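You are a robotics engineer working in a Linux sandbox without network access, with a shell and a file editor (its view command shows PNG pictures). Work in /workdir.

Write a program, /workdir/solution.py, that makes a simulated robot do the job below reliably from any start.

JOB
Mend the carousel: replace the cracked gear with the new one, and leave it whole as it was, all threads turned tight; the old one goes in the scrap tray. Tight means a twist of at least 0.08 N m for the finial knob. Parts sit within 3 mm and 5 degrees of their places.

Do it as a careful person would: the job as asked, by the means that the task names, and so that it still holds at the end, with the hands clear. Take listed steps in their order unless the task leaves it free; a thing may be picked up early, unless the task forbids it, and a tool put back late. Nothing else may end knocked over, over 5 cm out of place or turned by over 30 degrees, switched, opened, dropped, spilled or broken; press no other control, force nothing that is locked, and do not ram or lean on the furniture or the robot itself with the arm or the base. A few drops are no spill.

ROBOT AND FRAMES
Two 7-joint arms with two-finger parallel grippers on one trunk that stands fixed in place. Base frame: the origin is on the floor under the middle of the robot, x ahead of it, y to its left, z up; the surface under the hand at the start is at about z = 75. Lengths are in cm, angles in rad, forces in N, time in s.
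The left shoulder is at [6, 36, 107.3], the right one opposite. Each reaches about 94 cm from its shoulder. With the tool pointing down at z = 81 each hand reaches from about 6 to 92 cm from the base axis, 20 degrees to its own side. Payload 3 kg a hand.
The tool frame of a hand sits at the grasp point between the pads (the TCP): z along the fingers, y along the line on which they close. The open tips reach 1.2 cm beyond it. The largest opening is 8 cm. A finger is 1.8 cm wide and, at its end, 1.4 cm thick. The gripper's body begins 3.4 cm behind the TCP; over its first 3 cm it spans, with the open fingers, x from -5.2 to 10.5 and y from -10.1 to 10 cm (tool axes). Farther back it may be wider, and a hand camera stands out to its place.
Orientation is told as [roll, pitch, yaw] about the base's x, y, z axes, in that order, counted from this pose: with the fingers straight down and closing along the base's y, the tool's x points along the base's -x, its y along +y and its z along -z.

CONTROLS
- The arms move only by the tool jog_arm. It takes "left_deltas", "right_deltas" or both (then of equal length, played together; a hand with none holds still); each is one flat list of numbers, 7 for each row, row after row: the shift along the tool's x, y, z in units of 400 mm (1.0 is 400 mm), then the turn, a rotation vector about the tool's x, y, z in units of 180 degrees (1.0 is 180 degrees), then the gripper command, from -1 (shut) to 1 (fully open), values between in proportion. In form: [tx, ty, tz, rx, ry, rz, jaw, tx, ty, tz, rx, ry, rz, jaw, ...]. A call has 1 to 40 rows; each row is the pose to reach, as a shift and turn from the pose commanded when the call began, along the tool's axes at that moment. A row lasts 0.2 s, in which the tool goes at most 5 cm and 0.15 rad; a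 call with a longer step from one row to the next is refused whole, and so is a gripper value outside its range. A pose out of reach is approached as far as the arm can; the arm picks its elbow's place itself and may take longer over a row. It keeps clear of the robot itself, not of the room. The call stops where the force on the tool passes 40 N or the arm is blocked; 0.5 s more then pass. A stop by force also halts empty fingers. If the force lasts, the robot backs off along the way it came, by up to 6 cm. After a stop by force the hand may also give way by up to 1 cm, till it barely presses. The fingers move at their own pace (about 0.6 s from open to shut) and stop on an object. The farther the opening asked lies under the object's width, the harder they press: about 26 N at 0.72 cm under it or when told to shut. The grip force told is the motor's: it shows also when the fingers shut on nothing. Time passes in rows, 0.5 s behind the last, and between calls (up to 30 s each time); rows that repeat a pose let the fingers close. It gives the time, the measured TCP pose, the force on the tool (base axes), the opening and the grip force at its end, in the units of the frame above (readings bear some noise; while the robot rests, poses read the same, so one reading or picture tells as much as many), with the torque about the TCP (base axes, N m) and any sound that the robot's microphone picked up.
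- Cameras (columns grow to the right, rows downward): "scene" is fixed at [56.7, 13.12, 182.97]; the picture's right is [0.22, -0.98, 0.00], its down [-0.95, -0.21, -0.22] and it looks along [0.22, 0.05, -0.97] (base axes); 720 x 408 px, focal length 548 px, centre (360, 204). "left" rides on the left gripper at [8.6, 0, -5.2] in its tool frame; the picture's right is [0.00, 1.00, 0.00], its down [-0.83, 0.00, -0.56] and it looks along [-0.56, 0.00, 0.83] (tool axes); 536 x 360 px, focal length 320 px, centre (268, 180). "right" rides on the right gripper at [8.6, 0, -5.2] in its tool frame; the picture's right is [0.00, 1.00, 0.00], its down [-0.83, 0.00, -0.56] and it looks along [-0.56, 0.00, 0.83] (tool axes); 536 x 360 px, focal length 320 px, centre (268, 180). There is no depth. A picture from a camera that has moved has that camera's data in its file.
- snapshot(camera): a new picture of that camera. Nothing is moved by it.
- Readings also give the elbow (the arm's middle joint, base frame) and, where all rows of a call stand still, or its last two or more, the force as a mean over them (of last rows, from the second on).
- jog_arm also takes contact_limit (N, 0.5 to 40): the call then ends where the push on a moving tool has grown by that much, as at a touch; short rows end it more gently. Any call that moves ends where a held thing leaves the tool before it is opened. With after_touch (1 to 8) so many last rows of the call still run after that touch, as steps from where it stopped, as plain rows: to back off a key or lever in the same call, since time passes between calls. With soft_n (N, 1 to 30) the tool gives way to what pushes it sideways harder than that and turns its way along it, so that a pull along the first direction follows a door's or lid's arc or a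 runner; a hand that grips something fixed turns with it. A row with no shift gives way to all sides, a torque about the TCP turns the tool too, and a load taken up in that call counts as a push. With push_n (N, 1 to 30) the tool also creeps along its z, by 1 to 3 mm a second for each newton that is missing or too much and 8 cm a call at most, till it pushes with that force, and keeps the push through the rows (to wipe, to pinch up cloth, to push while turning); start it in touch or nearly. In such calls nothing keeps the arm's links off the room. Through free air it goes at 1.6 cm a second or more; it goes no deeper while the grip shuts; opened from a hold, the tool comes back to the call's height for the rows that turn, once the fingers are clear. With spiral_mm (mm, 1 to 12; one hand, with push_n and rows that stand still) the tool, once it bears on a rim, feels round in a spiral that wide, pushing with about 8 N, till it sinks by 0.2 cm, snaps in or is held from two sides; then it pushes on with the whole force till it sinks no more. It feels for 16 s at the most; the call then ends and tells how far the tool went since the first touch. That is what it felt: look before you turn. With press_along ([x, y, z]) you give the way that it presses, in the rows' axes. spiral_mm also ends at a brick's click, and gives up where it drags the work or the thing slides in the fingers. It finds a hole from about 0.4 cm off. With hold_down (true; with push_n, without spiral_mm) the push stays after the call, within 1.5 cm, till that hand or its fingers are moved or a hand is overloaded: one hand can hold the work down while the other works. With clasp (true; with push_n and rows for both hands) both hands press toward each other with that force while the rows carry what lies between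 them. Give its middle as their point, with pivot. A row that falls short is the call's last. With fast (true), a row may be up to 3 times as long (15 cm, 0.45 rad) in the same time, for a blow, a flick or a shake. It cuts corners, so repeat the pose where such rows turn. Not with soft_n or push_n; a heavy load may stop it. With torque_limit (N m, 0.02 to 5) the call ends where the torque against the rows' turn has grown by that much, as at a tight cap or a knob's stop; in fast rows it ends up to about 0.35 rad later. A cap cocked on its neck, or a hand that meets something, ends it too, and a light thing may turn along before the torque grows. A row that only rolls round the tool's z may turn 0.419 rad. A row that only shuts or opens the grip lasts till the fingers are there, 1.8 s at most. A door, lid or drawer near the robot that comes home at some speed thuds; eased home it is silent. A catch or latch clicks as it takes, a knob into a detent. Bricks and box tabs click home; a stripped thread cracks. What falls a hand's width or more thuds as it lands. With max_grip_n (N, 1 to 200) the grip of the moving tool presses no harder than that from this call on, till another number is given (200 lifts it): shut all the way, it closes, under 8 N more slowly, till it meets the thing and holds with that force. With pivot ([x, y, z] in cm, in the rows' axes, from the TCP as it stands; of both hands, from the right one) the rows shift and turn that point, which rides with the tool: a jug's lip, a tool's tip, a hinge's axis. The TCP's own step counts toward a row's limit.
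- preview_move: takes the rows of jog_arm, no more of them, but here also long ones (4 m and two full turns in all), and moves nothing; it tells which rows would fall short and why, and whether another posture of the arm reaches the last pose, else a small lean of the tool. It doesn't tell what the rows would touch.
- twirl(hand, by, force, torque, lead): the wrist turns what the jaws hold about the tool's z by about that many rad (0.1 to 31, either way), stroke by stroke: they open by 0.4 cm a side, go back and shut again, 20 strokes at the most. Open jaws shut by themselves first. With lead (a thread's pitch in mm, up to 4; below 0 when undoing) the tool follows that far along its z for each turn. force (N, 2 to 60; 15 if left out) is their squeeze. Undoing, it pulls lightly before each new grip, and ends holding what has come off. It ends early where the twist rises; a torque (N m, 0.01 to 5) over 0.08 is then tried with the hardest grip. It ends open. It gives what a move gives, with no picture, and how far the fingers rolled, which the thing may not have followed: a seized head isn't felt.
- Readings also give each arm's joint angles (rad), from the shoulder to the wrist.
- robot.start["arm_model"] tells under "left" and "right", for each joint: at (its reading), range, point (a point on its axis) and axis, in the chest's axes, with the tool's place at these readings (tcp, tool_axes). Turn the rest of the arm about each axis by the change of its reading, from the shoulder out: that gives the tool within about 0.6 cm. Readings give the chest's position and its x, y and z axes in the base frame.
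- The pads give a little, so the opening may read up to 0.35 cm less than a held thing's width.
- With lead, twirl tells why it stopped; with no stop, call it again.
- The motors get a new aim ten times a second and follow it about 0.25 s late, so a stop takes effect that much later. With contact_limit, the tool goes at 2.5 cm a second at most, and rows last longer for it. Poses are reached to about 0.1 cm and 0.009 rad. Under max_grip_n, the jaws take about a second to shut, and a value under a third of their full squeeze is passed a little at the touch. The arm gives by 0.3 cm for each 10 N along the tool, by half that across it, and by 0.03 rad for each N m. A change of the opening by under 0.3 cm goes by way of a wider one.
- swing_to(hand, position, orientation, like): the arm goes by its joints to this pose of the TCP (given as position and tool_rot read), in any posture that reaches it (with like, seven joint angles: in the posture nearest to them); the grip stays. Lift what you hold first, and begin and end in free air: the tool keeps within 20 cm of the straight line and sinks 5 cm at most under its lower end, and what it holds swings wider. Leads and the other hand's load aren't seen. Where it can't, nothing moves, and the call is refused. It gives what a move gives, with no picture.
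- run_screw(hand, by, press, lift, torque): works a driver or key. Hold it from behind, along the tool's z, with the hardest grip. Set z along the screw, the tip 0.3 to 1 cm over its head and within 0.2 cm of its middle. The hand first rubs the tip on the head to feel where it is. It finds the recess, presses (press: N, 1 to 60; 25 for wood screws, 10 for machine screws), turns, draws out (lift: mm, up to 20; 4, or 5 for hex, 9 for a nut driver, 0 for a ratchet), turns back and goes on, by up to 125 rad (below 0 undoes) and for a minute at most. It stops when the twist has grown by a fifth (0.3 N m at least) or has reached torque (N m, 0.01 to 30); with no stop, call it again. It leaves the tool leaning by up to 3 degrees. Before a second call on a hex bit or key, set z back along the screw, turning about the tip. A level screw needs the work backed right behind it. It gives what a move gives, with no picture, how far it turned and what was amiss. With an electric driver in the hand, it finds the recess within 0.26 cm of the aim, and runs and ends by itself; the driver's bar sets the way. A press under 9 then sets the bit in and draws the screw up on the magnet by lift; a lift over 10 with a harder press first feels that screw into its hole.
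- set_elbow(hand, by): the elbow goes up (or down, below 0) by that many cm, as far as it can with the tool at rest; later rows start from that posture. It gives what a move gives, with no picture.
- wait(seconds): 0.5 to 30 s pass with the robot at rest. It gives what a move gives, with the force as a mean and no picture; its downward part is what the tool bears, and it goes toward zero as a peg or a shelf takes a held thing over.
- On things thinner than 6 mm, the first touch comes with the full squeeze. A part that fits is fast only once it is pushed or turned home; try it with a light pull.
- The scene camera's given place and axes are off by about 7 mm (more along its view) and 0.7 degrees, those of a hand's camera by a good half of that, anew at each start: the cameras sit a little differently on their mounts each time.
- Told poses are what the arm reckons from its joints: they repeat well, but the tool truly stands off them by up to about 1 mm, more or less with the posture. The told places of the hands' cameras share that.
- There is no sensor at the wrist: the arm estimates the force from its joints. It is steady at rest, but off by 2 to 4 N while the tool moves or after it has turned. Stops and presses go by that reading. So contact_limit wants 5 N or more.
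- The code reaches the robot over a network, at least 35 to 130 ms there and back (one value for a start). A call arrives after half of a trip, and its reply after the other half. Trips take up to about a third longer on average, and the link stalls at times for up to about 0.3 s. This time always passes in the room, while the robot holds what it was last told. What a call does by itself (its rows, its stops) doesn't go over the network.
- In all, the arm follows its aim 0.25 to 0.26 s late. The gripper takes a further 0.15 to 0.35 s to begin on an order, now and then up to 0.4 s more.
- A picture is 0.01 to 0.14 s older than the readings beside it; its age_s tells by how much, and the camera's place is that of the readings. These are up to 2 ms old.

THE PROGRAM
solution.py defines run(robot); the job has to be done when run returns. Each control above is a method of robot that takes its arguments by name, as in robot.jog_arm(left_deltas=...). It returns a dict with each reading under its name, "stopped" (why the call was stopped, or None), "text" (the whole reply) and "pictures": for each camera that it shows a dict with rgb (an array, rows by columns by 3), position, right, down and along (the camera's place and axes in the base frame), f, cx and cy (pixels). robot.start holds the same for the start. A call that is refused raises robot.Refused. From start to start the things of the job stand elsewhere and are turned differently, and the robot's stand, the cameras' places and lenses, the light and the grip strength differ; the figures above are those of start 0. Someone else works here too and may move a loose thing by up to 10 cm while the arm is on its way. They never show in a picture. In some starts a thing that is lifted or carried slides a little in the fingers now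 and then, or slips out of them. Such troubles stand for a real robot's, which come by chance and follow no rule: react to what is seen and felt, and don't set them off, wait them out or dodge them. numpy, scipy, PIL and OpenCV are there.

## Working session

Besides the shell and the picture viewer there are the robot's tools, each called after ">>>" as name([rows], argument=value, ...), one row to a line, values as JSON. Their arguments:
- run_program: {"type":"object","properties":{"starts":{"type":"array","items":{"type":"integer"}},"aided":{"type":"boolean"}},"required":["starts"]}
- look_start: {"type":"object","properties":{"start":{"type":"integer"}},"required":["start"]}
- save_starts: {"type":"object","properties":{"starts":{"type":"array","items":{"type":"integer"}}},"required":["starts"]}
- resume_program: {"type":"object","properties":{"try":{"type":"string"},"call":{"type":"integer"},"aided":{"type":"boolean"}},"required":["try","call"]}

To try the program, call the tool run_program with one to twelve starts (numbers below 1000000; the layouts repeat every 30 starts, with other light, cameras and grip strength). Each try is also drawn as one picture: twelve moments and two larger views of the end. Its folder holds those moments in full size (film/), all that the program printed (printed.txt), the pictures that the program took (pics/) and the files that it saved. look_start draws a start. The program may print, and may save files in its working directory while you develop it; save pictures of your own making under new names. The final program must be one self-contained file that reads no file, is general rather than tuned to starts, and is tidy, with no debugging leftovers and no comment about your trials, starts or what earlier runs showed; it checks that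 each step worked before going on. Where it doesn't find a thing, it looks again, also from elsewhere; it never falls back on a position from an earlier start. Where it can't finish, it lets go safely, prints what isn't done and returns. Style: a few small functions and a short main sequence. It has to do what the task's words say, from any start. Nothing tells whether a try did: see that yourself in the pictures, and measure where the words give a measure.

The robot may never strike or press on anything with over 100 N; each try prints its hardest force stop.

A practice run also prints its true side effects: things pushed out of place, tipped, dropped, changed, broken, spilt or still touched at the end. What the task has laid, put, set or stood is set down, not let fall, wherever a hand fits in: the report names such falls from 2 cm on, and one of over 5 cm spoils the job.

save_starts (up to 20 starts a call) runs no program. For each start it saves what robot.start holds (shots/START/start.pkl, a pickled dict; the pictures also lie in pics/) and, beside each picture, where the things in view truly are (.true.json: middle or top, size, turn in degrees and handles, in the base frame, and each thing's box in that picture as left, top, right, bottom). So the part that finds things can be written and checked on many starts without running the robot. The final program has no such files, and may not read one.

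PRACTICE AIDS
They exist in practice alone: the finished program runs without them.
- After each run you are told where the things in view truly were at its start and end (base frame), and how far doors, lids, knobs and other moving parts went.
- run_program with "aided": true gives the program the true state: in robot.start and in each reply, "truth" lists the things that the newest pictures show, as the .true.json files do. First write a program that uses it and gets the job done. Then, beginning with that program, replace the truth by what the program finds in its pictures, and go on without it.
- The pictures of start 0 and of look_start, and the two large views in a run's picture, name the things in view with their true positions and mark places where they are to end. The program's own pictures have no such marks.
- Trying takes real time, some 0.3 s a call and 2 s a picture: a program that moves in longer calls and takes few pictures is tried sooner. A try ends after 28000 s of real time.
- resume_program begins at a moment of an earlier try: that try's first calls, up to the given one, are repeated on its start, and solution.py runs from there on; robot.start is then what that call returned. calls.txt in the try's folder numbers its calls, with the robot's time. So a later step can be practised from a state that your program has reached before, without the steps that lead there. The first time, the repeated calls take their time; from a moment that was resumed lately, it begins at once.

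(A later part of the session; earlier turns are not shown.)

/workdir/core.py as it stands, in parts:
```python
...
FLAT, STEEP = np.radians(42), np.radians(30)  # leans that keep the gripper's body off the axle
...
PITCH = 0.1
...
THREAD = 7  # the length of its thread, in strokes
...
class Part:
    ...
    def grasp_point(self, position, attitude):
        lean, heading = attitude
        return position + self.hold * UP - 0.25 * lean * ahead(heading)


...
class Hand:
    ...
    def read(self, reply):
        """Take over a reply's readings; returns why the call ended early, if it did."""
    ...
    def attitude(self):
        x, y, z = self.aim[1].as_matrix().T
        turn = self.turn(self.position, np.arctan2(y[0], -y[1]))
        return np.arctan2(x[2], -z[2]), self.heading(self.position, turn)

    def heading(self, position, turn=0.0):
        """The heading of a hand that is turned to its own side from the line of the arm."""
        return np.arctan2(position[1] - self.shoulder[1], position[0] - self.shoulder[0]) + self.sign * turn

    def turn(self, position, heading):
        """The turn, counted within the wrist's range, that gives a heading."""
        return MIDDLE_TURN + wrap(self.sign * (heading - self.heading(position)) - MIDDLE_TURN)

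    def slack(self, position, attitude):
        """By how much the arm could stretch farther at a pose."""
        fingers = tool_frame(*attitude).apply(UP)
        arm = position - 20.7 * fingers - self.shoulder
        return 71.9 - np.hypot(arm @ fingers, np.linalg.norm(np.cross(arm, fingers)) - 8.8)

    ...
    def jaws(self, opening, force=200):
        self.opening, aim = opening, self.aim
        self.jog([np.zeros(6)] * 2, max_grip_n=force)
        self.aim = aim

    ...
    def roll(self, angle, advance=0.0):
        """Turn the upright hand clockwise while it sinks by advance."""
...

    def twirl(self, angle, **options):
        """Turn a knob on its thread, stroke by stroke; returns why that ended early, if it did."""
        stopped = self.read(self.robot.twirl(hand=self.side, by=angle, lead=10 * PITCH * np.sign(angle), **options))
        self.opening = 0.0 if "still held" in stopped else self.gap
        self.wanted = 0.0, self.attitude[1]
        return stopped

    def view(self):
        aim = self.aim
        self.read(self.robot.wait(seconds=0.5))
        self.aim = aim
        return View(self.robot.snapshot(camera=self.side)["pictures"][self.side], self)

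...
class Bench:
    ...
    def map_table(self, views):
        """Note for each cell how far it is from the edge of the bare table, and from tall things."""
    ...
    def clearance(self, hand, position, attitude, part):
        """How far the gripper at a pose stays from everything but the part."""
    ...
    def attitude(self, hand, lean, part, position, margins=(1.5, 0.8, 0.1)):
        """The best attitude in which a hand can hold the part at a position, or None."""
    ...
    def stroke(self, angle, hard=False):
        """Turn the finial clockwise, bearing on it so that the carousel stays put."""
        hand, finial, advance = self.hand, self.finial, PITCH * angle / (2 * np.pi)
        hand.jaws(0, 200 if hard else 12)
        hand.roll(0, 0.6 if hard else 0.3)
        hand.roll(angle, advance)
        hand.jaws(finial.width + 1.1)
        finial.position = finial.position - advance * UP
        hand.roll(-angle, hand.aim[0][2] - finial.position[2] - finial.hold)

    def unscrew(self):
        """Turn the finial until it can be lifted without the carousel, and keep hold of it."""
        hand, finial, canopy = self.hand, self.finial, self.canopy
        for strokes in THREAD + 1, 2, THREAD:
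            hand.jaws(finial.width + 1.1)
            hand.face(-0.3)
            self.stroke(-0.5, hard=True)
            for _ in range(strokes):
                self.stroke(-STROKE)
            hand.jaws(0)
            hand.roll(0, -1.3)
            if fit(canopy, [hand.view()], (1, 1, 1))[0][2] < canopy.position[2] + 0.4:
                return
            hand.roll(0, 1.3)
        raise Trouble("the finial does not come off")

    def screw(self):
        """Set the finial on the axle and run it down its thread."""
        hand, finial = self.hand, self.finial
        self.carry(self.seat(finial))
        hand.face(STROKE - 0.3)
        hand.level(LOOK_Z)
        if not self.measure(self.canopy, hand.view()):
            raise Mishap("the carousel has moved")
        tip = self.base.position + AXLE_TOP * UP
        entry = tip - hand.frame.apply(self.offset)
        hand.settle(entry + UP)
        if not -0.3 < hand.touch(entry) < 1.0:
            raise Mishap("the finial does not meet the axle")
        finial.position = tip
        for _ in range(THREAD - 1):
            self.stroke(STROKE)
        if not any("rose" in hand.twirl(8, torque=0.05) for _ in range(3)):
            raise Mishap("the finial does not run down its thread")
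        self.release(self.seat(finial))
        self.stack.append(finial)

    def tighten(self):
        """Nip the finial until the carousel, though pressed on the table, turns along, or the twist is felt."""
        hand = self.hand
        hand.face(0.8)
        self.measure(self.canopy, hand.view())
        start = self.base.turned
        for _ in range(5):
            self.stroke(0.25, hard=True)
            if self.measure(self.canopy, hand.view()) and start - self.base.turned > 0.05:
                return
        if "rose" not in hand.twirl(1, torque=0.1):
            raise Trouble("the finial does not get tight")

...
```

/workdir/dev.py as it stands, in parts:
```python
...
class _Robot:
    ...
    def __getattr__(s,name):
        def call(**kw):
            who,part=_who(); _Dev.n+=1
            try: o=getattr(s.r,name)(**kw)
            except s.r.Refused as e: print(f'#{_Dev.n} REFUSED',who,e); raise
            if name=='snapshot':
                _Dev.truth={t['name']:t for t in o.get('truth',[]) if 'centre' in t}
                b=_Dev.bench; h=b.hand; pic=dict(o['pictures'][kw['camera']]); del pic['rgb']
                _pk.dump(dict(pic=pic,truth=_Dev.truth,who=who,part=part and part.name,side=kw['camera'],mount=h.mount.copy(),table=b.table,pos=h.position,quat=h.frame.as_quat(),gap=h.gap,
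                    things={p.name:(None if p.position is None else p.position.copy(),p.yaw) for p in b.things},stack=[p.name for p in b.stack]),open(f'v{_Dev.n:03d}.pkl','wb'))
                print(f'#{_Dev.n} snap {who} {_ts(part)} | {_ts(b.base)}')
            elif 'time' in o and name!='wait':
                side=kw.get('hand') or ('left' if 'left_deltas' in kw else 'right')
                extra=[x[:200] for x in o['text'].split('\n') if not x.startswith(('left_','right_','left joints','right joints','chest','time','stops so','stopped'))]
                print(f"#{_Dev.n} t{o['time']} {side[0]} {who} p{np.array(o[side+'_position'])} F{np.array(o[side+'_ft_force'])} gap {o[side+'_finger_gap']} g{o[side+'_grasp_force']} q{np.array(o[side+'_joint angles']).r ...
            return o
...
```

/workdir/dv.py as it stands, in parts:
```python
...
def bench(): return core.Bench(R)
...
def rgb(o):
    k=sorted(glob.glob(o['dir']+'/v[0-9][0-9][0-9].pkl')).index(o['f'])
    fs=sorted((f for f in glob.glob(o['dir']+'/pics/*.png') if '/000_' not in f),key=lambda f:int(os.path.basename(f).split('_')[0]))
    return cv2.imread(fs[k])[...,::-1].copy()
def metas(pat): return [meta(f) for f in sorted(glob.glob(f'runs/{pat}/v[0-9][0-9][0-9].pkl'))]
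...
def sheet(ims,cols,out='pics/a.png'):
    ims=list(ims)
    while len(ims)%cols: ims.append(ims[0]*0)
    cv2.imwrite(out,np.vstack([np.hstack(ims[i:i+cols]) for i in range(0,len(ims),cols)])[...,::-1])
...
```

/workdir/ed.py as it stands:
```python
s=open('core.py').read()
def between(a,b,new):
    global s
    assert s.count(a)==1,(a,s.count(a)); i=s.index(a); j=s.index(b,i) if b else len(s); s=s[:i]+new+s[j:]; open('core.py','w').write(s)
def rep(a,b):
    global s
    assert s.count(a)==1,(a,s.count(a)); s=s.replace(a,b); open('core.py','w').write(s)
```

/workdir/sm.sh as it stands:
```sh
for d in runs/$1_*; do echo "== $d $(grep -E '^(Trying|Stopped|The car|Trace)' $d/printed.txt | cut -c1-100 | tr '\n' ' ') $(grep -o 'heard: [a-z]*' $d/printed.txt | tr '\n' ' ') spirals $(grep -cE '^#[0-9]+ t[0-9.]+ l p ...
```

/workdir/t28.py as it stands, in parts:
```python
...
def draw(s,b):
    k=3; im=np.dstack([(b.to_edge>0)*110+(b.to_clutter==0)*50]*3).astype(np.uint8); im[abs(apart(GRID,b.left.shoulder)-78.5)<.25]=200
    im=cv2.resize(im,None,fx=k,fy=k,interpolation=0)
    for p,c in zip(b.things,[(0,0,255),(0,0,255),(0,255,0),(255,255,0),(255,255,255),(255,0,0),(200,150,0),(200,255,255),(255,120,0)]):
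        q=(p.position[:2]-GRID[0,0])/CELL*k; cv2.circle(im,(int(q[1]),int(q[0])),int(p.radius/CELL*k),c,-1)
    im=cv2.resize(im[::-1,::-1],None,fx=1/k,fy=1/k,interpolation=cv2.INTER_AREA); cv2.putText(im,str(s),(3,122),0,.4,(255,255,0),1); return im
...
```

>>> run_program(starts=[61,62,66,68,71,75,76,77,78,79,80,82])

```text
start 61: the program ran to its end; ended at 935 s after 478 calls; force stops 0; side effects: none; picture: runs/045_start61/film.png
truly, at the start (base frame, cm): carousel base middle [84.8, 22.1, 82.2], turned -122.0 degrees; base lid middle [84.8, 22.1, 78.6], turned -122.0 degrees; car platform middle [84.8, 22.1, 82.8], turned -122.0 degrees; striped canopy middle [84.8, 22.1, 86.5], turned -122.0 degrees; new gear middle [71.6, 44.0, 75.9], turned -139.0 degrees; finial knob middle [84.8, 22.1, 89.8], turned -122.0 degrees; scrap tray top [80.1, -1.4, 75.4], turned -72.0 degrees
truly, at the end (base frame, cm): carousel base middle [84.6, 22.1, 82.2], turned -127.0 degrees; base lid middle [84.6, 22.2, 78.6], turned -123.0 degrees; car platform middle [84.6, 22.1, 82.8], turned -123.0 degrees; striped canopy middle [84.6, 22.2, 86.5], turned -130.0 degrees; finial knob middle [84.6, 22.1, 89.8], turned 178.0 degrees; cracked gear middle [79.9, -1.6, 76.3], turned -159.0 degrees; scrap tray top [80.1, -1.5, 75.4], turned -72.0 degrees

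start 62: the program ran to its end; ended at 894 s after 470 calls; force stops 0; side effects: none; picture: runs/045_start62/film.png
truly, at the start (base frame, cm): carousel base middle [69.0, 5.4, 82.2], turned -135.0 degrees; base lid middle [69.0, 5.4, 78.6], turned -135.0 degrees; car platform middle [69.0, 5.4, 82.8], turned -135.0 degrees; striped canopy middle [69.0, 5.4, 86.5], turned -135.0 degrees; new gear middle [81.1, 4.2, 75.9], turned -137.0 degrees; finial knob middle [69.0, 5.4, 89.8], turned -135.0 degrees; scrap tray top [73.8, -14.6, 75.4], turned -82.0 degrees; scrap tray middle [73.8, -14.6, 76.5], turned -82.0 degrees
truly, at the end (base frame, cm): carousel base middle [68.9, 5.3, 82.2], turned -138.0 degrees; base lid middle [69.0, 5.4, 78.6], turned -137.0 degrees; car platform middle [68.9, 5.3, 82.8], turned -138.0 degrees; striped canopy middle [68.9, 5.3, 86.5], turned -137.0 degrees; finial knob middle [68.9, 5.3, 89.8], turned 145.0 degrees; cracked gear middle [73.8, -14.4, 76.3], turned -176.0 degrees; scrap tray top [73.8, -14.6, 75.4], turned -82.0 degrees

start 66: the program ran to its end; ended at 913 s after 465 calls; force stops 0; side effects: none; picture: runs/045_start66/film.png
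truly, at the start (base frame, cm): carousel base middle [80.0, 13.8, 82.2], turned -66.0 degrees; base lid middle [80.0, 13.8, 78.6], turned -66.0 degrees; car platform middle [80.0, 13.8, 82.8], turned -66.0 degrees; striped canopy middle [80.0, 13.8, 86.5], turned -66.0 degrees; new gear middle [69.3, 30.0, 75.9], turned 167.0 degrees; finial knob middle [80.0, 13.8, 89.8], turned -66.0 degrees; scrap tray top [75.1, -12.2, 75.4], turned -115.0 degrees
truly, at the end (base frame, cm): carousel base middle [80.2, 13.8, 82.2], turned -65.0 degrees; base lid middle [80.2, 13.7, 78.6], turned -62.0 degrees; car platform middle [80.2, 13.8, 82.8], turned -65.0 degrees; striped canopy middle [80.1, 13.8, 86.5], turned -65.0 degrees; finial knob middle [80.2, 13.8, 89.8], turned -140.0 degrees; cracked gear middle [74.9, -12.0, 76.3], turned -79.0 degrees; scrap tray top [75.1, -12.2, 75.4], turned -115.0 degrees

start 68: the program ran to its end; ended at 895 s after 465 calls; force stops 0; side effects: none; picture: runs/045_start68/film.png
truly, at the start (base frame, cm): carousel base middle [75.4, 0.6, 82.2], turned -152.0 degrees; base lid middle [75.4, 0.6, 78.6], turned -152.0 degrees; car platform middle [75.4, 0.6, 82.8], turned -152.0 degrees; striped canopy middle [75.4, 0.6, 86.5], turned -152.0 degrees; new gear middle [77.0, 14.1, 75.9], turned 146.0 degrees; finial knob middle [75.4, 0.6, 89.8], turned -152.0 degrees; scrap tray top [74.8, -21.4, 75.4], turned -115.0 degrees; scrap tray middle [74.8, -21.4, 76.5], turned -115.0 degrees
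truly, at the end (base frame, cm): carousel base middle [75.3, 0.6, 82.2], turned -151.0 degrees; base lid middle [75.4, 0.6, 78.6], turned -151.0 degrees; car platform middle [75.4, 0.6, 82.8], turned -152.0 degrees; striped canopy middle [75.4, 0.6, 86.5], turned -152.0 degrees; finial knob middle [75.3, 0.6, 89.8], turned 127.0 degrees; cracked gear middle [74.9, -21.4, 76.3], turned -124.0 degrees; scrap tray top [74.8, -21.4, 75.4], turned -115.0 degrees

start 71: the program ran to its end; ended at 953 s after 467 calls; force stops 0; side effects: none; picture: runs/045_start71/film.png
truly, at the start (base frame, cm): carousel base middle [71.6, 21.9, 82.2], turned -59.0 degrees; base lid middle [71.6, 21.9, 78.6], turned -59.0 degrees; car platform middle [71.6, 21.9, 82.8], turned -59.0 degrees; striped canopy middle [71.6, 21.9, 86.5], turned -59.0 degrees; new gear middle [67.9, 35.4, 75.9], turned 22.0 degrees; finial knob middle [71.6, 21.9, 89.8], turned -59.0 degrees; scrap tray top [73.2, -0.9, 75.4], turned -103.0 degrees; scrap tray middle [73.2, -0.9, 76.5], turned -103.0 degrees
truly, at the end (base frame, cm): carousel base middle [71.7, 21.9, 82.2], turned -59.0 degrees; base lid middle [71.7, 21.9, 78.6], turned -59.0 degrees; car platform middle [71.8, 21.9, 82.8], turned -59.0 degrees; striped canopy middle [71.7, 21.9, 86.5], turned -60.0 degrees; finial knob middle [71.7, 21.9, 89.8], turned -146.0 degrees; cracked gear middle [73.0, -1.1, 76.3], turned -74.0 degrees; scrap tray top [73.2, -0.9, 75.4], turned -103.0 degrees

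start 75: the program ran to its end; ended at 885 s after 447 calls; force stops 0; side effects: none; picture: runs/045_start75/film.png
truly, at the start (base frame, cm): carousel base middle [77.6, 28.7, 82.2], turned -20.0 degrees; base lid middle [77.6, 28.7, 78.6], turned -20.0 degrees; car platform middle [77.6, 28.7, 82.8], turned -20.0 degrees; striped canopy middle [77.6, 28.7, 86.5], turned -20.0 degrees; new gear middle [78.2, 46.5, 75.9], turned -143.0 degrees; finial knob middle [77.6, 28.7, 89.8], turned -20.0 degrees; scrap tray top [83.8, 5.5, 75.4], turned -100.0 degrees; scrap tray middle [83.8, 5.5, 76.5], turned -100.0 degrees
truly, at the end (base frame, cm): carousel base middle [77.6, 28.6, 82.2], turned -22.0 degrees; car platform middle [77.6, 28.6, 82.8], turned -20.0 degrees; striped canopy middle [77.6, 28.6, 86.5], turned -20.0 degrees; finial knob middle [77.6, 28.6, 89.8], turned -99.0 degrees; cracked gear middle [83.5, 5.5, 76.3], turned -63.0 degrees; scrap tray top [83.8, 5.5, 75.4], turned -100.0 degrees

start 76: the program ran to its end; ended at 875 s after 445 calls; force stops 0; side effects: none; picture: runs/045_start76/film.png
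truly, at the start (base frame, cm): carousel base middle [81.1, 23.4, 82.2], turned -67.0 degrees; base lid middle [81.1, 23.4, 78.6], turned -67.0 degrees; car platform middle [81.1, 23.4, 82.8], turned -67.0 degrees; striped canopy middle [81.1, 23.4, 86.5], turned -67.0 degrees; new gear middle [74.0, 34.4, 75.9], turned -85.0 degrees; finial knob middle [81.1, 23.4, 89.8], turned -67.0 degrees; scrap tray top [71.8, 3.0, 75.4], turned -64.0 degrees
truly, at the end (base frame, cm): carousel base middle [81.1, 23.4, 82.2], turned -69.0 degrees; base lid middle [81.1, 23.4, 78.6], turned -70.0 degrees; car platform middle [81.1, 23.4, 82.8], turned -70.0 degrees; striped canopy middle [81.1, 23.4, 86.5], turned -70.0 degrees; finial knob middle [81.1, 23.4, 89.8], turned -140.0 degrees; cracked gear middle [71.9, 3.0, 76.3], turned -71.0 degrees; scrap tray top [71.8, 3.0, 75.4], turned -64.0 degrees

start 77: the program ran to its end; ended at 897 s after 429 calls; force stops 0; side effects: none; picture: runs/045_start77/film.png
truly, at the start (base frame, cm): carousel base middle [73.7, 7.8, 82.2], turned -111.0 degrees; base lid middle [73.7, 7.8, 78.6], turned -111.0 degrees; car platform middle [73.7, 7.8, 82.8], turned -111.0 degrees; striped canopy middle [73.7, 7.8, 86.5], turned -111.0 degrees; new gear middle [80.8, 20.0, 75.9], turned -8.0 degrees; finial knob middle [73.7, 7.8, 89.8], turned -111.0 degrees; scrap tray top [76.0, -9.8, 75.4], turned -62.0 degrees; scrap tray middle [76.0, -9.8, 76.5], turned -62.0 degrees
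truly, at the end (base frame, cm): carousel base middle [73.6, 7.8, 82.2], turned -110.0 degrees; base lid middle [73.6, 7.7, 78.6], turned -112.0 degrees; car platform middle [73.6, 7.8, 82.8], turned -112.0 degrees; striped canopy middle [73.6, 7.8, 86.5], turned -112.0 degrees; finial knob middle [73.6, 7.8, 89.8], turned 171.0 degrees; cracked gear middle [75.9, -10.0, 76.3], turned -169.0 degrees; scrap tray top [76.0, -9.8, 75.4], turned -62.0 degrees

start 78: the program ran to its end; ended at 840 s after 438 calls; force stops 0; side effects: none; picture: runs/045_start78/film.png
truly, at the start (base frame, cm): carousel base middle [70.1, 17.9, 82.2], turned -54.0 degrees; base lid middle [70.1, 17.9, 78.6], turned -54.0 degrees; car platform middle [70.1, 17.9, 82.8], turned -54.0 degrees; striped canopy middle [70.1, 17.9, 86.5], turned -54.0 degrees; new gear middle [83.1, 12.9, 75.9], turned -124.0 degrees; finial knob middle [70.1, 17.9, 89.8], turned -54.0 degrees; scrap tray top [78.3, -11.4, 75.4], turned -101.0 degrees; scrap tray middle [78.3, -11.4, 76.5], turned -101.0 degrees
truly, at the end (base frame, cm): carousel base middle [70.0, 17.9, 82.2], turned -54.0 degrees; base lid middle [70.0, 18.0, 78.6], turned -55.0 degrees; car platform middle [70.0, 18.0, 82.8], turned -54.0 degrees; striped canopy middle [70.0, 18.0, 86.5], turned -54.0 degrees; finial knob middle [70.0, 17.9, 89.8], turned -146.0 degrees; cracked gear middle [78.5, -11.4, 76.3], turned -98.0 degrees; scrap tray top [78.3, -11.4, 75.4], turned -101.0 degrees

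start 79: the program ran to its end; ended at 896 s after 463 calls; force stops 0; side effects: none; picture: runs/045_start79/film.png
truly, at the start (base frame, cm): carousel base middle [79.5, 7.9, 82.2], turned -109.0 degrees; base lid middle [79.5, 7.9, 78.6], turned -109.0 degrees; car platform middle [79.5, 7.9, 82.8], turned -109.0 degrees; striped canopy middle [79.5, 7.9, 86.5], turned -109.0 degrees; new gear middle [87.0, -7.7, 75.9], turned -175.0 degrees; finial knob middle [79.5, 7.9, 89.8], turned -109.0 degrees; scrap tray top [70.7, -13.5, 75.4], turned -78.0 degrees; scrap tray middle [70.7, -13.5, 76.5], turned -78.0 degrees
truly, at the end (base frame, cm): carousel base middle [79.4, 7.9, 82.2], turned -108.0 degrees; base lid middle [79.4, 7.9, 78.6], turned -108.0 degrees; car platform middle [79.4, 7.9, 82.8], turned -108.0 degrees; striped canopy middle [79.4, 7.9, 86.5], turned -108.0 degrees; finial knob middle [79.4, 7.9, 89.8], turned -175.0 degrees; cracked gear middle [70.5, -13.6, 76.3], turned -174.0 degrees; scrap tray top [70.7, -13.5, 75.4], turned -78.0 degrees

start 80: the program ran to its end; ended at 934 s after 456 calls; force stops 0; side effects: none; picture: runs/045_start80/film.png
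truly, at the start (base frame, cm): carousel base middle [71.5, 17.0, 82.2], turned -67.0 degrees; base lid middle [71.5, 17.0, 78.6], turned -67.0 degrees; car platform middle [71.5, 17.0, 82.8], turned -67.0 degrees; striped canopy middle [71.5, 17.0, 86.5], turned -67.0 degrees; new gear middle [74.6, 34.7, 75.9], turned 174.0 degrees; finial knob middle [71.5, 17.0, 89.8], turned -67.0 degrees; scrap tray top [78.7, -7.4, 75.4], turned -61.0 degrees; scrap tray middle [78.7, -7.4, 76.5], turned -61.0 degrees
truly, at the end (base frame, cm): carousel base middle [71.5, 16.9, 82.2], turned -67.0 degrees; base lid middle [71.4, 16.9, 78.6], turned -66.0 degrees; car platform middle [71.4, 16.9, 82.8], turned -68.0 degrees; striped canopy middle [71.4, 16.9, 86.5], turned -68.0 degrees; finial knob middle [71.5, 16.9, 89.8], turned -143.0 degrees; cracked gear middle [78.4, -7.4, 76.3], turned -79.0 degrees; scrap tray top [78.7, -7.4, 75.4], turned -61.0 degrees

start 82: the program ran to its end; ended at 851 s after 444 calls; force stops 0; side effects: none; picture: runs/045_start82/film.png
truly, at the start (base frame, cm): carousel base middle [78.7, 16.2, 82.2], turned -57.0 degrees; base lid middle [78.7, 16.2, 78.6], turned -57.0 degrees; car platform middle [78.7, 16.2, 82.8], turned -57.0 degrees; striped canopy middle [78.7, 16.2, 86.5], turned -57.0 degrees; new gear middle [83.8, 31.7, 75.9], turned 37.0 degrees; finial knob middle [78.7, 16.2, 89.8], turned -57.0 degrees; scrap tray top [72.7, -7.2, 75.4], turned -78.0 degrees; scrap tray middle [72.7, -7.2, 76.5], turned -78.0 degrees
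truly, at the end (base frame, cm): carousel base middle [78.8, 16.1, 82.2], turned -59.0 degrees; base lid middle [78.8, 16.2, 78.6], turned -59.0 degrees; car platform middle [78.8, 16.1, 82.8], turned -57.0 degrees; striped canopy middle [78.8, 16.1, 86.5], turned -57.0 degrees; finial knob middle [78.8, 16.1, 89.8], turned -135.0 degrees; cracked gear middle [72.6, -7.4, 76.3], turned -74.0 degrees; scrap tray top [72.7, -7.2, 75.4], turned -78.0 degrees
```

```bash
cd /workdir; cp core.py core_v6.py; bash sm.sh 045 | grep . | cut -c1-300; grep -c "leant\|blocked" runs/04[35]_*/printed.txt | grep -v ":0"; grep -h "twirl<tighten" runs/04[35]_*/printed.txt | sed 's/.*STOP//' | cut -c1-260 | sort | uniq -c | head -8;  grep -h "twirl<.*screw" runs/04[35]_*/printed.txt | sed 's/.*STOP//' | cut -c1-200 | head -4
```

```text
== runs/045_start61 Trying again: the fingers are empty. The carousel is mended.   spirals 0 nips 3 oor 0
set7 0.21, 
== runs/045_start62 Trying again: the finial has moved. The carousel is mended.   spirals 0 nips 5 oor 0
set5 0.24, scr17 0.15, 
== runs/045_start66 Trying again: the lid has moved. The carousel is mended.   spirals 2 nips 5 oor 0
== runs/045_start68 The carousel is mended.   spirals 1 nips 5 oor 0
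== runs/045_start71 The carousel is mended.   spirals 4 nips 5 oor 0
== runs/045_start75 The carousel is mended.   spirals 1 nips 5 oor 0
== runs/045_start76 The carousel is mended.   spirals 1 nips 5 oor 0
put11 0.33, put15 0.28, 
== runs/045_start77 The carousel is mended.   spirals 3 nips 3 oor 0
put11 0.29, 
== runs/045_start78 The carousel is mended.   spirals 0 nips 5 oor 0
== runs/045_start79 The carousel is mended.   spirals 1 nips 3 oor 0
== runs/045_start80 The carousel is mended.   spirals 0 nips 5 oor 0
put9 0.26, put11 0.23, 
== runs/045_start82 The carousel is mended.   spirals 1 nips 4 oor 0
set4 0.54, 
runs/043_start73/printed.txt:2
      1  the twist at the wrist rose to the torque asked for ['fingers rolled: 0.017', 'strokes: 2']
     11  the twist at the wrist rose to the torque asked for ['fingers rolled: 0.035', 'strokes: 2']
 the twist at the wrist rose to the torque asked for ['fingers rolled: 4.224', 'strokes: 9']
 the twist at the wrist rose to the torque asked for ['fingers rolled: 5.48', 'strokes: 4']
 the twist at the wrist rose to the torque asked for ['fingers rolled: 5.585', 'strokes: 11']
 the twist at the wrist rose to the torque asked for ['fingers rolled: 4.032', 'strokes: 7']
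```

```bash
cd /workdir && python - <<'E'
from ed import *
rep('''        """Turn a knob on its thread, stroke by stroke; returns why that ended early, if it did."""
        stopped = self.read(self.robot.twirl(hand=self.side, by=angle, lead=10 * PITCH * np.sign(angle), **options))
        self.opening = 0.0 if "still held" in stopped else self.gap
        self.wanted = 0.0, self.attitude[1]
        return stopped
''','''        """Turn a knob down its thread by up to an angle and let go; tells whether the torque was reached."""
        stopped = self.read(self.robot.twirl(hand=self.side, by=angle, lead=10 * PITCH, torque=torque))
        self.opening, self.wanted = self.gap, (0.0, self.attitude[1])
        return "rose" in stopped
''')
rep("def twirl(self, angle, **options):","def twirl(self, angle, torque):")
rep('''any("rose" in hand.twirl(8, torque=0.05) for''','''any(hand.twirl(8, torque=0.05) for''')
rep('''if "rose" not in hand.twirl(1, torque=0.1):''','''if not hand.twirl(1, torque=0.1):''')
rep('''        hand.roll(0, 0.6 if hard else 0.3)
        hand.roll(angle, advance)
        hand.jaws(finial.width + 1.1)
''','''        try:
            hand.roll(0, 0.6 if hard else 0.3)
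            hand.roll(angle, advance)
        finally:
            hand.jaws(finial.width + 1.1)
''')
rep('''        for strokes in THREAD + 1, 2, THREAD:
            hand.jaws(finial.width + 1.1)
''','''        hand.jaws(finial.width + 1.1)
        for strokes in THREAD + 1, 2, THREAD:
''')
rep('''            hand.roll(0, 1.3)
''','''            hand.roll(0, 1.3)
            hand.jaws(finial.width + 1.1)
''')
E
grep "fit base\|fit canopy \[7[45]" runs/043_start67/printed.txt | sed -E 's/ *fit ([a-z]+) .*ang \[ *([-0-9.]+).*/\1 \2/' | tr '\n' ';'; echo; awk 'length>120' core.py; python -m pyflakes core.py 2>&1 | head -3; cat dev_exp2.py | head -30; ls -d runs/04[012]_* | tr '\n' ' '
```

```text
canopy -37.4;canopy -37.2;canopy -37.3;canopy -37.;canopy -34.3;canopy -34.2;canopy -34.3;base 0.;base -140.;base -140.6;base -147.2;canopy -37.;
python3.13: No module named pyflakes
def _run(robot):
    b=Bench(robot); b.survey(); h=b.left; f=b.finial
    closer=h.within_reach(f.position,(0,0),2)-f.position
    if closer.any(): b.move_carousel(b.base.position+closer)
    b.take(f,None); h.jaws(3.4); h.face(0.8)
    def rd():
        o=robot.r.wait(seconds=0.5); return np.r_[o['left_ft_force'][2],o['left_ft_torque'][2]]
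    def yaws():
        h.view(); return [(_true(p) or {}).get('yaw') for p in (b.base,b.canopy,f)]
    print('EXP',yaws())
    for ang,bear in [(-.4,.6),(-.4,.6),(.4,.3),(.4,.3),(.25,.3),(.25,.3),(.25,.6),(.25,.6),(.25,1),(.25,1),(-.4,.3),(-.4,.6),(-.4,1)]:
        h.jaws(0); z=rd(); h.roll(0,bear); a=rd(); h.roll(ang); c=rd(); g=robot.r.wait(seconds=.5)['left_grasp_force']; h.jaws(3.4); d=rd(); h.roll(-ang,h.aim[0][2]-f.position[2]-f.hold)
        print('EXP',ang,bear,'F%.0f T%.2f'%(c[0]-z[0],c[1]-d[1]),*yaws())
    print('EXP grip',g); h.rise()
runs/040_start10 runs/040_start16 runs/040_start3 runs/040_start30 runs/040_start34 runs/040_start46 runs/041_start34 runs/042_start34 
```

```bash
cd /workdir && sed -i "s/ gap {o\[side+'_finger_gap'\]} g/ T{o[side+'_ft_torque'][2]} gap {o[side+'_finger_gap']} g/" dev.py && cat core.py dev.py > solution.py && python -c "import solution" && grep -c "_ft_torque" solution.py
```

```text
1
```

>>> run_program(starts=[54,56,57,58,59,60,93,102,103,104,108,109])

```text
start 54: the program ran to its end; ended at 4851 s after 2982 calls; force stops 0; side effects: ca finial on the floor; picture: runs/046_start54/film.png
truly, at the start (base frame, cm): carousel base middle [81.0, 11.3, 82.2], turned -129.0 degrees; base lid middle [81.0, 11.3, 78.6], turned -129.0 degrees; car platform middle [81.0, 11.3, 82.8], turned -129.0 degrees; striped canopy middle [81.0, 11.3, 86.5], turned -129.0 degrees; new gear middle [71.0, 29.4, 75.9], turned 144.0 degrees; finial knob middle [81.0, 11.3, 89.8], turned -129.0 degrees; scrap tray top [78.0, -20.3, 75.4], turned -76.0 degrees; scrap tray middle [78.0, -20.3, 76.5], turned -76.0 degrees
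truly, at the end (base frame, cm): carousel base middle [80.7, 11.3, 82.2], turned -127.0 degrees; base lid middle [80.7, 11.3, 78.6], turned -127.0 degrees; car platform middle [80.7, 11.2, 82.8], turned -127.0 degrees; striped canopy middle [80.7, 11.2, 86.5], turned -127.0 degrees; new gear middle [71.0, 29.4, 75.9], turned 144.0 degrees; scrap tray top [78.0, -20.3, 75.4], turned -76.0 degrees

start 56: the program ran to its end; ended at 819 s after 438 calls; force stops 0; side effects: none; picture: runs/046_start56/film.png
truly, at the start (base frame, cm): carousel base middle [79.1, 10.1, 82.2], turned -57.0 degrees; base lid middle [79.1, 10.1, 78.6], turned -57.0 degrees; car platform middle [79.1, 10.1, 82.8], turned -57.0 degrees; striped canopy middle [79.1, 10.1, 86.5], turned -57.0 degrees; new gear middle [64.5, 18.6, 75.9], turned 170.0 degrees; finial knob middle [79.1, 10.1, 89.8], turned -57.0 degrees; scrap tray top [81.8, -8.5, 75.4], turned -58.0 degrees; scrap tray middle [81.8, -8.5, 76.5], turned -58.0 degrees
truly, at the end (base frame, cm): carousel base middle [79.1, 10.1, 82.2], turned -56.0 degrees; base lid middle [79.1, 10.1, 78.6], turned -59.0 degrees; car platform middle [79.1, 10.1, 82.8], turned -58.0 degrees; striped canopy middle [79.1, 10.1, 86.5], turned -60.0 degrees; finial knob middle [79.1, 10.1, 89.8], turned -129.0 degrees; cracked gear middle [81.5, -8.5, 76.3], turned -116.0 degrees; scrap tray top [81.8, -8.5, 75.4], turned -58.0 degrees

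start 57: the program ran to its end; ended at 919 s after 469 calls; force stops 0; side effects: none; picture: runs/046_start57/film.png
truly, at the start (base frame, cm): carousel base middle [67.9, 26.0, 82.2], turned -43.0 degrees; base lid middle [67.9, 26.0, 78.6], turned -43.0 degrees; car platform middle [67.9, 26.0, 82.8], turned -43.0 degrees; striped canopy middle [67.9, 26.0, 86.5], turned -43.0 degrees; new gear middle [85.7, 18.2, 75.9], turned -50.0 degrees; finial knob middle [67.9, 26.0, 89.8], turned -43.0 degrees; scrap tray top [78.3, -1.9, 75.4], turned -79.0 degrees
truly, at the end (base frame, cm): carousel base middle [68.0, 26.0, 82.2], turned -46.0 degrees; base lid middle [68.1, 26.0, 78.6], turned -50.0 degrees; car platform middle [68.1, 25.9, 82.8], turned -48.0 degrees; striped canopy middle [68.0, 26.0, 86.5], turned -43.0 degrees; finial knob middle [68.0, 26.0, 89.8], turned -116.0 degrees; cracked gear middle [78.4, -1.6, 76.3], turned -71.0 degrees; scrap tray top [78.3, -1.9, 75.4], turned -79.0 degrees

start 58: the program ran to its end; ended at 895 s after 439 calls; force stops 0; side effects: none; picture: runs/046_start58/film.png
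truly, at the start (base frame, cm): carousel base middle [71.7, 12.5, 82.2], turned -88.0 degrees; base lid middle [71.7, 12.5, 78.6], turned -88.0 degrees; car platform middle [71.7, 12.5, 82.8], turned -88.0 degrees; striped canopy middle [71.7, 12.5, 86.5], turned -88.0 degrees; new gear middle [89.2, 16.7, 75.9], turned 179.0 degrees; finial knob middle [71.7, 12.5, 89.8], turned -88.0 degrees; scrap tray top [73.2, -14.1, 75.4], turned -73.0 degrees; scrap tray middle [73.2, -14.1, 76.5], turned -73.0 degrees
truly, at the end (base frame, cm): striped canopy middle [71.6, 12.5, 86.5], turned -87.0 degrees; finial knob middle [71.6, 12.4, 89.8], turned -164.0 degrees; cracked gear middle [73.0, -14.2, 76.3], turned -78.0 degrees; scrap tray top [73.2, -14.1, 75.4], turned -73.0 degrees

start 59: the program ran to its end; ended at 856 s after 454 calls; force stops 0; side effects: none; picture: runs/046_start59/film.png
truly, at the start (base frame, cm): carousel base middle [76.3, 10.9, 82.2], turned -40.0 degrees; base lid middle [76.3, 10.9, 78.6], turned -40.0 degrees; car platform middle [76.3, 10.9, 82.8], turned -40.0 degrees; striped canopy middle [76.3, 10.9, 86.5], turned -40.0 degrees; new gear middle [62.9, 20.9, 75.9], turned -51.0 degrees; finial knob middle [76.3, 10.9, 89.8], turned -40.0 degrees; scrap tray top [73.7, -12.1, 75.4], turned -128.0 degrees; scrap tray middle [73.7, -12.1, 76.5], turned -128.0 degrees
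truly, at the end (base frame, cm): carousel base middle [76.4, 10.8, 82.2], turned -39.0 degrees; base lid middle [76.3, 10.8, 78.6], turned -39.0 degrees; car platform middle [76.4, 10.9, 82.8], turned -39.0 degrees; striped canopy middle [76.4, 10.8, 86.5], turned -39.0 degrees; finial knob middle [76.4, 10.8, 89.8], turned -105.0 degrees; cracked gear middle [73.4, -12.0, 76.3], turned -79.0 degrees; scrap tray top [73.7, -12.1, 75.4], turned -128.0 degrees

start 60: the program ran to its end; ended at 838 s after 425 calls; force stops 0; side effects: none; picture: runs/046_start60/film.png
truly, at the start (base frame, cm): carousel base middle [75.5, 21.3, 82.2], turned -57.0 degrees; base lid middle [75.5, 21.3, 78.6], turned -57.0 degrees; car platform middle [75.5, 21.3, 82.8], turned -57.0 degrees; striped canopy middle [75.5, 21.3, 86.5], turned -57.0 degrees; new gear middle [70.8, 35.1, 75.9], turned -169.0 degrees; finial knob middle [75.5, 21.3, 89.8], turned -57.0 degrees; scrap tray top [81.7, -6.0, 75.4], turned -65.0 degrees; scrap tray middle [81.7, -6.0, 76.5], turned -65.0 degrees
truly, at the end (base frame, cm): carousel base middle [75.4, 21.3, 82.2], turned -57.0 degrees; base lid middle [75.5, 21.3, 78.6], turned -57.0 degrees; car platform middle [75.5, 21.3, 82.8], turned -56.0 degrees; striped canopy middle [75.5, 21.3, 86.5], turned -57.0 degrees; finial knob middle [75.4, 21.3, 89.8], turned -124.0 degrees; cracked gear middle [82.0, -6.0, 76.3], turned -103.0 degrees; scrap tray top [81.7, -6.0, 75.4], turned -65.0 degrees

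start 93: the program ran to its end; ended at 829 s after 435 calls; force stops 0; side effects: none; picture: runs/046_start93/film.png
truly, at the start (base frame, cm): carousel base middle [78.9, 9.5, 82.2], turned -71.0 degrees; base lid middle [78.9, 9.5, 78.6], turned -71.0 degrees; car platform middle [78.9, 9.5, 82.8], turned -71.0 degrees; striped canopy middle [78.9, 9.5, 86.5], turned -71.0 degrees; new gear middle [84.3, 31.1, 75.9], turned -112.0 degrees; finial knob middle [78.9, 9.5, 89.8], turned -71.0 degrees; scrap tray top [85.7, -20.1, 75.4], turned -55.0 degrees
truly, at the end (base frame, cm): carousel base middle [78.9, 9.4, 82.2], turned -71.0 degrees; base lid middle [79.0, 9.4, 78.6], turned -72.0 degrees; car platform middle [78.9, 9.4, 82.8], turned -73.0 degrees; striped canopy middle [78.9, 9.4, 86.5], turned -72.0 degrees; finial knob middle [78.9, 9.4, 89.8], turned -138.0 degrees; cracked gear middle [85.6, -20.1, 76.3], turned -122.0 degrees; scrap tray top [85.7, -20.1, 75.4], turned -55.0 degrees

start 102: the program ran to its end; ended at 359 s after 183 calls; force stops 0; side effects: none; picture: runs/046_start102/film.png
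truly, at the start (base frame, cm): carousel base middle [80.9, 28.7, 82.2], turned -67.0 degrees; base lid middle [80.9, 28.7, 78.6], turned -67.0 degrees; car platform middle [80.9, 28.7, 82.8], turned -67.0 degrees; striped canopy middle [80.9, 28.7, 86.5], turned -67.0 degrees; new gear middle [69.9, 15.9, 75.9], turned 174.0 degrees; finial knob middle [80.9, 28.7, 89.8], turned -67.0 degrees; scrap tray top [79.2, -5.8, 75.4], turned -64.0 degrees; scrap tray middle [79.2, -5.8, 76.5], turned -64.0 degrees
truly, at the end (base frame, cm): carousel base middle [81.0, 28.9, 82.2], turned -63.0 degrees; green drive gear middle [79.5, 13.5, 76.3], turned -61.0 degrees; base lid middle [82.0, 53.1, 76.0], turned -58.0 degrees; car platform middle [70.5, 60.0, 78.1], turned 7.0 degrees; striped canopy middle [71.5, 45.5, 77.1], turned -42.0 degrees; new gear middle [69.9, 15.9, 75.9], turned 174.0 degrees; finial knob middle [65.5, 38.1, 76.1], turned -66.0 degrees; cracked gear middle [80.2, 26.3, 76.9], turned -63.0 degrees; scrap tray top [79.2, -5.8, 75.4], turned -64.0 degrees

start 103: the program ran to its end; ended at 887 s after 465 calls; force stops 0; side effects: none; picture: runs/046_start103/film.png
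truly, at the start (base frame, cm): carousel base middle [80.9, 10.0, 82.2], turned -101.0 degrees; base lid middle [80.9, 10.0, 78.6], turned -101.0 degrees; car platform middle [80.9, 10.0, 82.8], turned -101.0 degrees; striped canopy middle [80.9, 10.0, 86.5], turned -101.0 degrees; new gear middle [84.0, 23.1, 75.9], turned 90.0 degrees; finial knob middle [80.9, 10.0, 89.8], turned -101.0 degrees; scrap tray top [83.6, -13.1, 75.4], turned -98.0 degrees
truly, at the end (base frame, cm): carousel base middle [80.8, 10.1, 82.2], turned -102.0 degrees; base lid middle [80.8, 10.1, 78.6], turned -100.0 degrees; car platform middle [80.8, 10.1, 82.8], turned -101.0 degrees; striped canopy middle [80.8, 10.1, 86.5], turned -101.0 degrees; finial knob middle [80.8, 10.1, 89.8], turned -165.0 degrees; cracked gear middle [83.5, -13.0, 76.3], turned -119.0 degrees; scrap tray top [83.6, -13.1, 75.4], turned -98.0 degrees

start 104: the program ran to its end; ended at 826 s after 442 calls; force stops 0; side effects: none; picture: runs/046_start104/film.png
truly, at the start (base frame, cm): carousel base middle [74.8, 20.9, 82.2], turned -48.0 degrees; base lid middle [74.8, 20.9, 78.6], turned -48.0 degrees; car platform middle [74.8, 20.9, 82.8], turned -48.0 degrees; striped canopy middle [74.8, 20.9, 86.5], turned -48.0 degrees; new gear middle [87.8, 18.8, 75.9], turned -109.0 degrees; finial knob middle [74.8, 20.9, 89.8], turned -48.0 degrees; scrap tray top [74.4, -6.0, 75.4], turned -87.0 degrees
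truly, at the end (base frame, cm): carousel base middle [74.8, 20.9, 82.2], turned -49.0 degrees; base lid middle [74.9, 20.8, 78.6], turned -50.0 degrees; car platform middle [74.8, 20.8, 82.8], turned -49.0 degrees; striped canopy middle [74.8, 20.8, 86.5], turned -49.0 degrees; finial knob middle [74.8, 20.9, 89.8], turned -115.0 degrees; cracked gear middle [74.5, -6.0, 76.3], turned -76.0 degrees; scrap tray top [74.4, -6.0, 75.4], turned -87.0 degrees

start 108: the program ran to its end; ended at 907 s after 463 calls; force stops 0; side effects: none; picture: runs/046_start108/film.png
truly, at the start (base frame, cm): carousel base middle [70.1, 17.9, 82.2], turned -54.0 degrees; base lid middle [70.1, 17.9, 78.6], turned -54.0 degrees; car platform middle [70.1, 17.9, 82.8], turned -54.0 degrees; striped canopy middle [70.1, 17.9, 86.5], turned -54.0 degrees; new gear middle [83.1, 12.9, 75.9], turned -124.0 degrees; finial knob middle [70.1, 17.9, 89.8], turned -54.0 degrees; scrap tray top [78.3, -11.4, 75.4], turned -101.0 degrees; scrap tray middle [78.3, -11.4, 76.5], turned -101.0 degrees
truly, at the end (base frame, cm): carousel base middle [70.1, 17.9, 82.2], turned -57.0 degrees; base lid middle [70.1, 17.9, 78.6], turned -57.0 degrees; car platform middle [70.1, 17.9, 82.8], turned -58.0 degrees; striped canopy middle [70.1, 17.9, 86.5], turned -58.0 degrees; finial knob middle [70.1, 17.9, 89.8], turned 153.0 degrees; cracked gear middle [78.2, -11.5, 76.3], turned -108.0 degrees; scrap tray top [78.3, -11.4, 75.4], turned -101.0 degrees

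start 109: the program ran to its end; ended at 944 s after 492 calls; force stops 0; side effects: none; picture: runs/046_start109/film.png
truly, at the start (base frame, cm): carousel base middle [79.5, 7.9, 82.2], turned -109.0 degrees; base lid middle [79.5, 7.9, 78.6], turned -109.0 degrees; car platform middle [79.5, 7.9, 82.8], turned -109.0 degrees; striped canopy middle [79.5, 7.9, 86.5], turned -109.0 degrees; new gear middle [87.0, -7.7, 75.9], turned -175.0 degrees; finial knob middle [79.5, 7.9, 89.8], turned -109.0 degrees; scrap tray top [70.7, -13.5, 75.4], turned -78.0 degrees; scrap tray middle [70.7, -13.5, 76.5], turned -78.0 degrees
truly, at the end (base frame, cm): carousel base middle [79.4, 8.0, 82.2], turned -109.0 degrees; base lid middle [79.5, 8.0, 78.6], turned -109.0 degrees; car platform middle [79.5, 8.0, 82.8], turned -115.0 degrees; striped canopy middle [79.5, 8.0, 86.5], turned -110.0 degrees; finial knob middle [79.4, 8.0, 89.8], turned -177.0 degrees; cracked gear middle [70.8, -13.5, 76.3], turned -168.0 degrees; scrap tray top [70.7, -13.5, 75.4], turned -78.0 degrees
```

```bash
cd /workdir; bash sm.sh 046 | grep "^==" | cut -c1-170; grep -m1 -B4 -A2 "Trying" runs/046_start54/printed.txt | cut -c1-200 | sed 's/ q\[[^]]*\]//'; tail -9 runs/046_start102/printed.txt | cut -c1-170; python - <<'E'
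import re,glob
for f in sorted(glob.glob('runs/046_*/printed.txt')):
    T=[float(re.search(r' T(-?[\d.]+) ',l)[1]) for l in open(f) if 'stroke<tighten' in l]
    print(f[5:17],[round(T[i+2]-T[i+3],2) for i in range(0,len(T),5)], 'twirl' if 'twirl<tighten' in open(f).read() else '')
E
```

```text
== runs/046_start102 Stopped because no hand reaches the cracked gear. Not done: scrapping the cracked gear, rebuilding t   spirals 0 nips -1 oor 0
== runs/046_start103 The carousel is mended.   spirals 0 nips 4 oor 0
== runs/046_start104 The carousel is mended.   spirals 1 nips 5 oor 0
== runs/046_start108 Trying again: the lid has moved. The carousel is mended.   spirals 1 nips 5 oor 0
== runs/046_start109 Trying again: the fingers are empty. The carousel is mended.   spirals 1 nips 2 oor 0
== runs/046_start54 Trying again: the fingers are empty. Trying again: the finial cannot be found. Trying again: the finial cannot be found. Trying again: the finial cann
== runs/046_start56 The carousel is mended.   spirals 0 nips 2 oor 0
== runs/046_start57 Trying again: the fingers are empty. The carousel is mended.  heard: thud  spirals 1 nips 3 oor 0
== runs/046_start58 The carousel is mended.   spirals 0 nips 5 oor 0
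== runs/046_start59 Trying again: the finial has moved. The carousel is mended.   spirals 0 nips 4 oor 0
== runs/046_start60 The carousel is mended.   spirals 1 nips 2 oor 0
== runs/046_start93 The carousel is mended.   spirals 0 nips 2 oor 0
#114 t202.6 l roll<unscrew<carry<set_down p[80.7  11.39 92.  ] F[ 0.9  0.1 -1.4] T-0.04 gap 2.31 g31.3  
#116 snap view<unscrew<carry<set_down  | 
   fit canopy [80.77 11.28 84.43] d [ 0.09 -0.14  0.01] ang [-7.3  0.   0. ] share 0.93
#117 t205.1 l move<level<carry<set_down p[80.71 11.39 95.5 ] F[-0.9 -0.9  0.1] T0.07 gap 0.0 g21.5  
Trying again: the fingers are empty.
#118 t207.1 l jaws<let_go<handle<take_apart p[80.7  11.39 95.5 ] F[-1.  -0.6  0.4] T0.07 gap 3.81 g0.0  ['heard: thud, thud']
#119 t208.8 l move<travel<view_from<circle p[80.43 11.47 93.42] F[ 0.1 -1.2  0.2] T0.08 gap 8.01 g0.0  
#179 snap view<view_from<look<confirm  | 
   sight tray [[79.0, -6.0]] max 1.01
#180 t354.5 l move<travel<view_from<look p[77.02 23.77 93.42] F[1.3 0.9 1.2] T0.18 gap 7.97 g0.2 q[ 0.2  0.6  0.1  1.8 -1.2  0.6 -1.4]  
#182 snap view<view_from<look<confirm  | 
   sight cracked gear [[80.0, 26.5]] max 1.18
   fit cracked gear [80.16 26.31 75.94] d [ 0.16 -0.19  0.  ] ang [-0.  0.  0.] share 0.98
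Stopped because no hand reaches the cracked gear. Not done: scrapping the cracked gear, rebuilding the carousel with the new gear, tightening the finial, standing the car
#183 t359.2 l move<travel<rest p[ 51.96  43.99 115.92] F[ 2.2 -0.2 -1.4] T0.04 gap 7.97 g0.1 q[ 0.  -0.6 -0.1  2.6 -0.8  0.6 -2. ]  
                                                                                                                                                                          
046_start102 [] 
046_start103 [0.12, 0.1, 0.09, 0.12] 
046_start104 [0.04, 0.17, 0.17, 0.11, 0.18] twirl
046_start108 [0.18, 0.29, -0.03, 0.12, 0.04] twirl
046_start109 [0.08, 0.16] 
046_start54/ [] 
046_start56/ [0.19, 0.07] 
046_start57/ [0.11, 0.24, 0.14] 
046_start58/ [0.11, 0.12, 0.09, 0.15, 0.18] twirl
046_start59/ [0.1, 0.2, 0.25, 0.2] 
046_start60/ [0.19, 0.19] 
046_start93/ [0.15, 0.28] 
```

```bash
cd /workdir && cat > t32.py <<'E'
from t28 import *
def load(tag):
    ms=metas(tag); m=ms[-1]; b=bench()
    o=next(m for m in ms if 'grasp' in m['who'])
    for p in b.things: p.position=o['things'][p.name][0]
    b.table=o['table']; b.map_table([view(m) for m in ms[:4]])
    m=next((m for m in ms if m['part']=='cracked gear'),m)
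    for p in b.things: p.position,p.yaw=m['things'][p.name]
    b.stack=[p for p in b.things if p.name in m['stack']]
    return b,ms
def why(b):
    g=b.old_gear; T=b.things; C=b.to_clutter; out=[]
    for h in b.left,b.right:
        for t in h.turn(g.position,b.base.yaw+np.radians([135,225])):
            a=(STEEP,h.heading(g.position,t)); q=g.grasp_point(g.position,a); c={}
            b.things=[]; c['clutter']=b.clearance(h,q,a,g); b.to_clutter=C*0+99
            for o in T: b.things=[o]; c[o.name]=b.clearance(h,q,a,g)
            b.things=T; b.to_clutter=C; k=min(c,key=c.get)
            out.append('%s t%.0f s%.0f %s %.1f'%(h.side[0],np.degrees(t),h.slack(q,a),k,c[k]))
    return ' | '.join(out)
if __name__=='__main__':
    ims=[]
    for tag in '046_start102','039_start42':
        b,ms=load(tag); print(tag,why(b)); ims+=[cv2.resize(draw(0,b),(536,279)),cv2.resize(rgb(ms[0]),(536,279))]
    sheet(ims,2)
E
python t32.py; for s in 045_start61 046_start57 046_start109; do grep -m1 -B1 "Trying" runs/$s/printed.txt | head -1 | cut -c1-80; grep POSTURE runs/$s/printed.txt | cut -c1-80; done
```

```text
046_start102 l t34 s12 clutter 0.0 | l t124 s-1 base 0.4 | r t14 s-9 clutter 0.0 | r t284 s-15 base 0.4
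039_start42 l t31 s12 base 0.4 | l t121 s-1 base 0.4 | r t17 s-8 base 0.4 | r t287 s-14 base 0.4
#362 t678.3 l move<level<carry<screw p[70.42 53.71 84.03] F[ 2.  -0.3 -0.5] gap 
POSTURE finial share 0.76 [69.81 53.88 75.  ] tilt 0 way 0 true None
#214 t416.9 l move<level<carry<put_on p[85.68 18.36 95.36] F[ 0.7 -0.2 -2.3] T0.
POSTURE new gear share 1.10 [76.42 15.18 75.12] tilt 0 way 0 true None
#151 t273.2 l move<level<carry<set_down p[79.51  7.78 95.24] F[ 0.5 -1.5  0. ] T
POSTURE platform share 1.05 [79.65  7.96 79.71] tilt 0 way 0 true None
```

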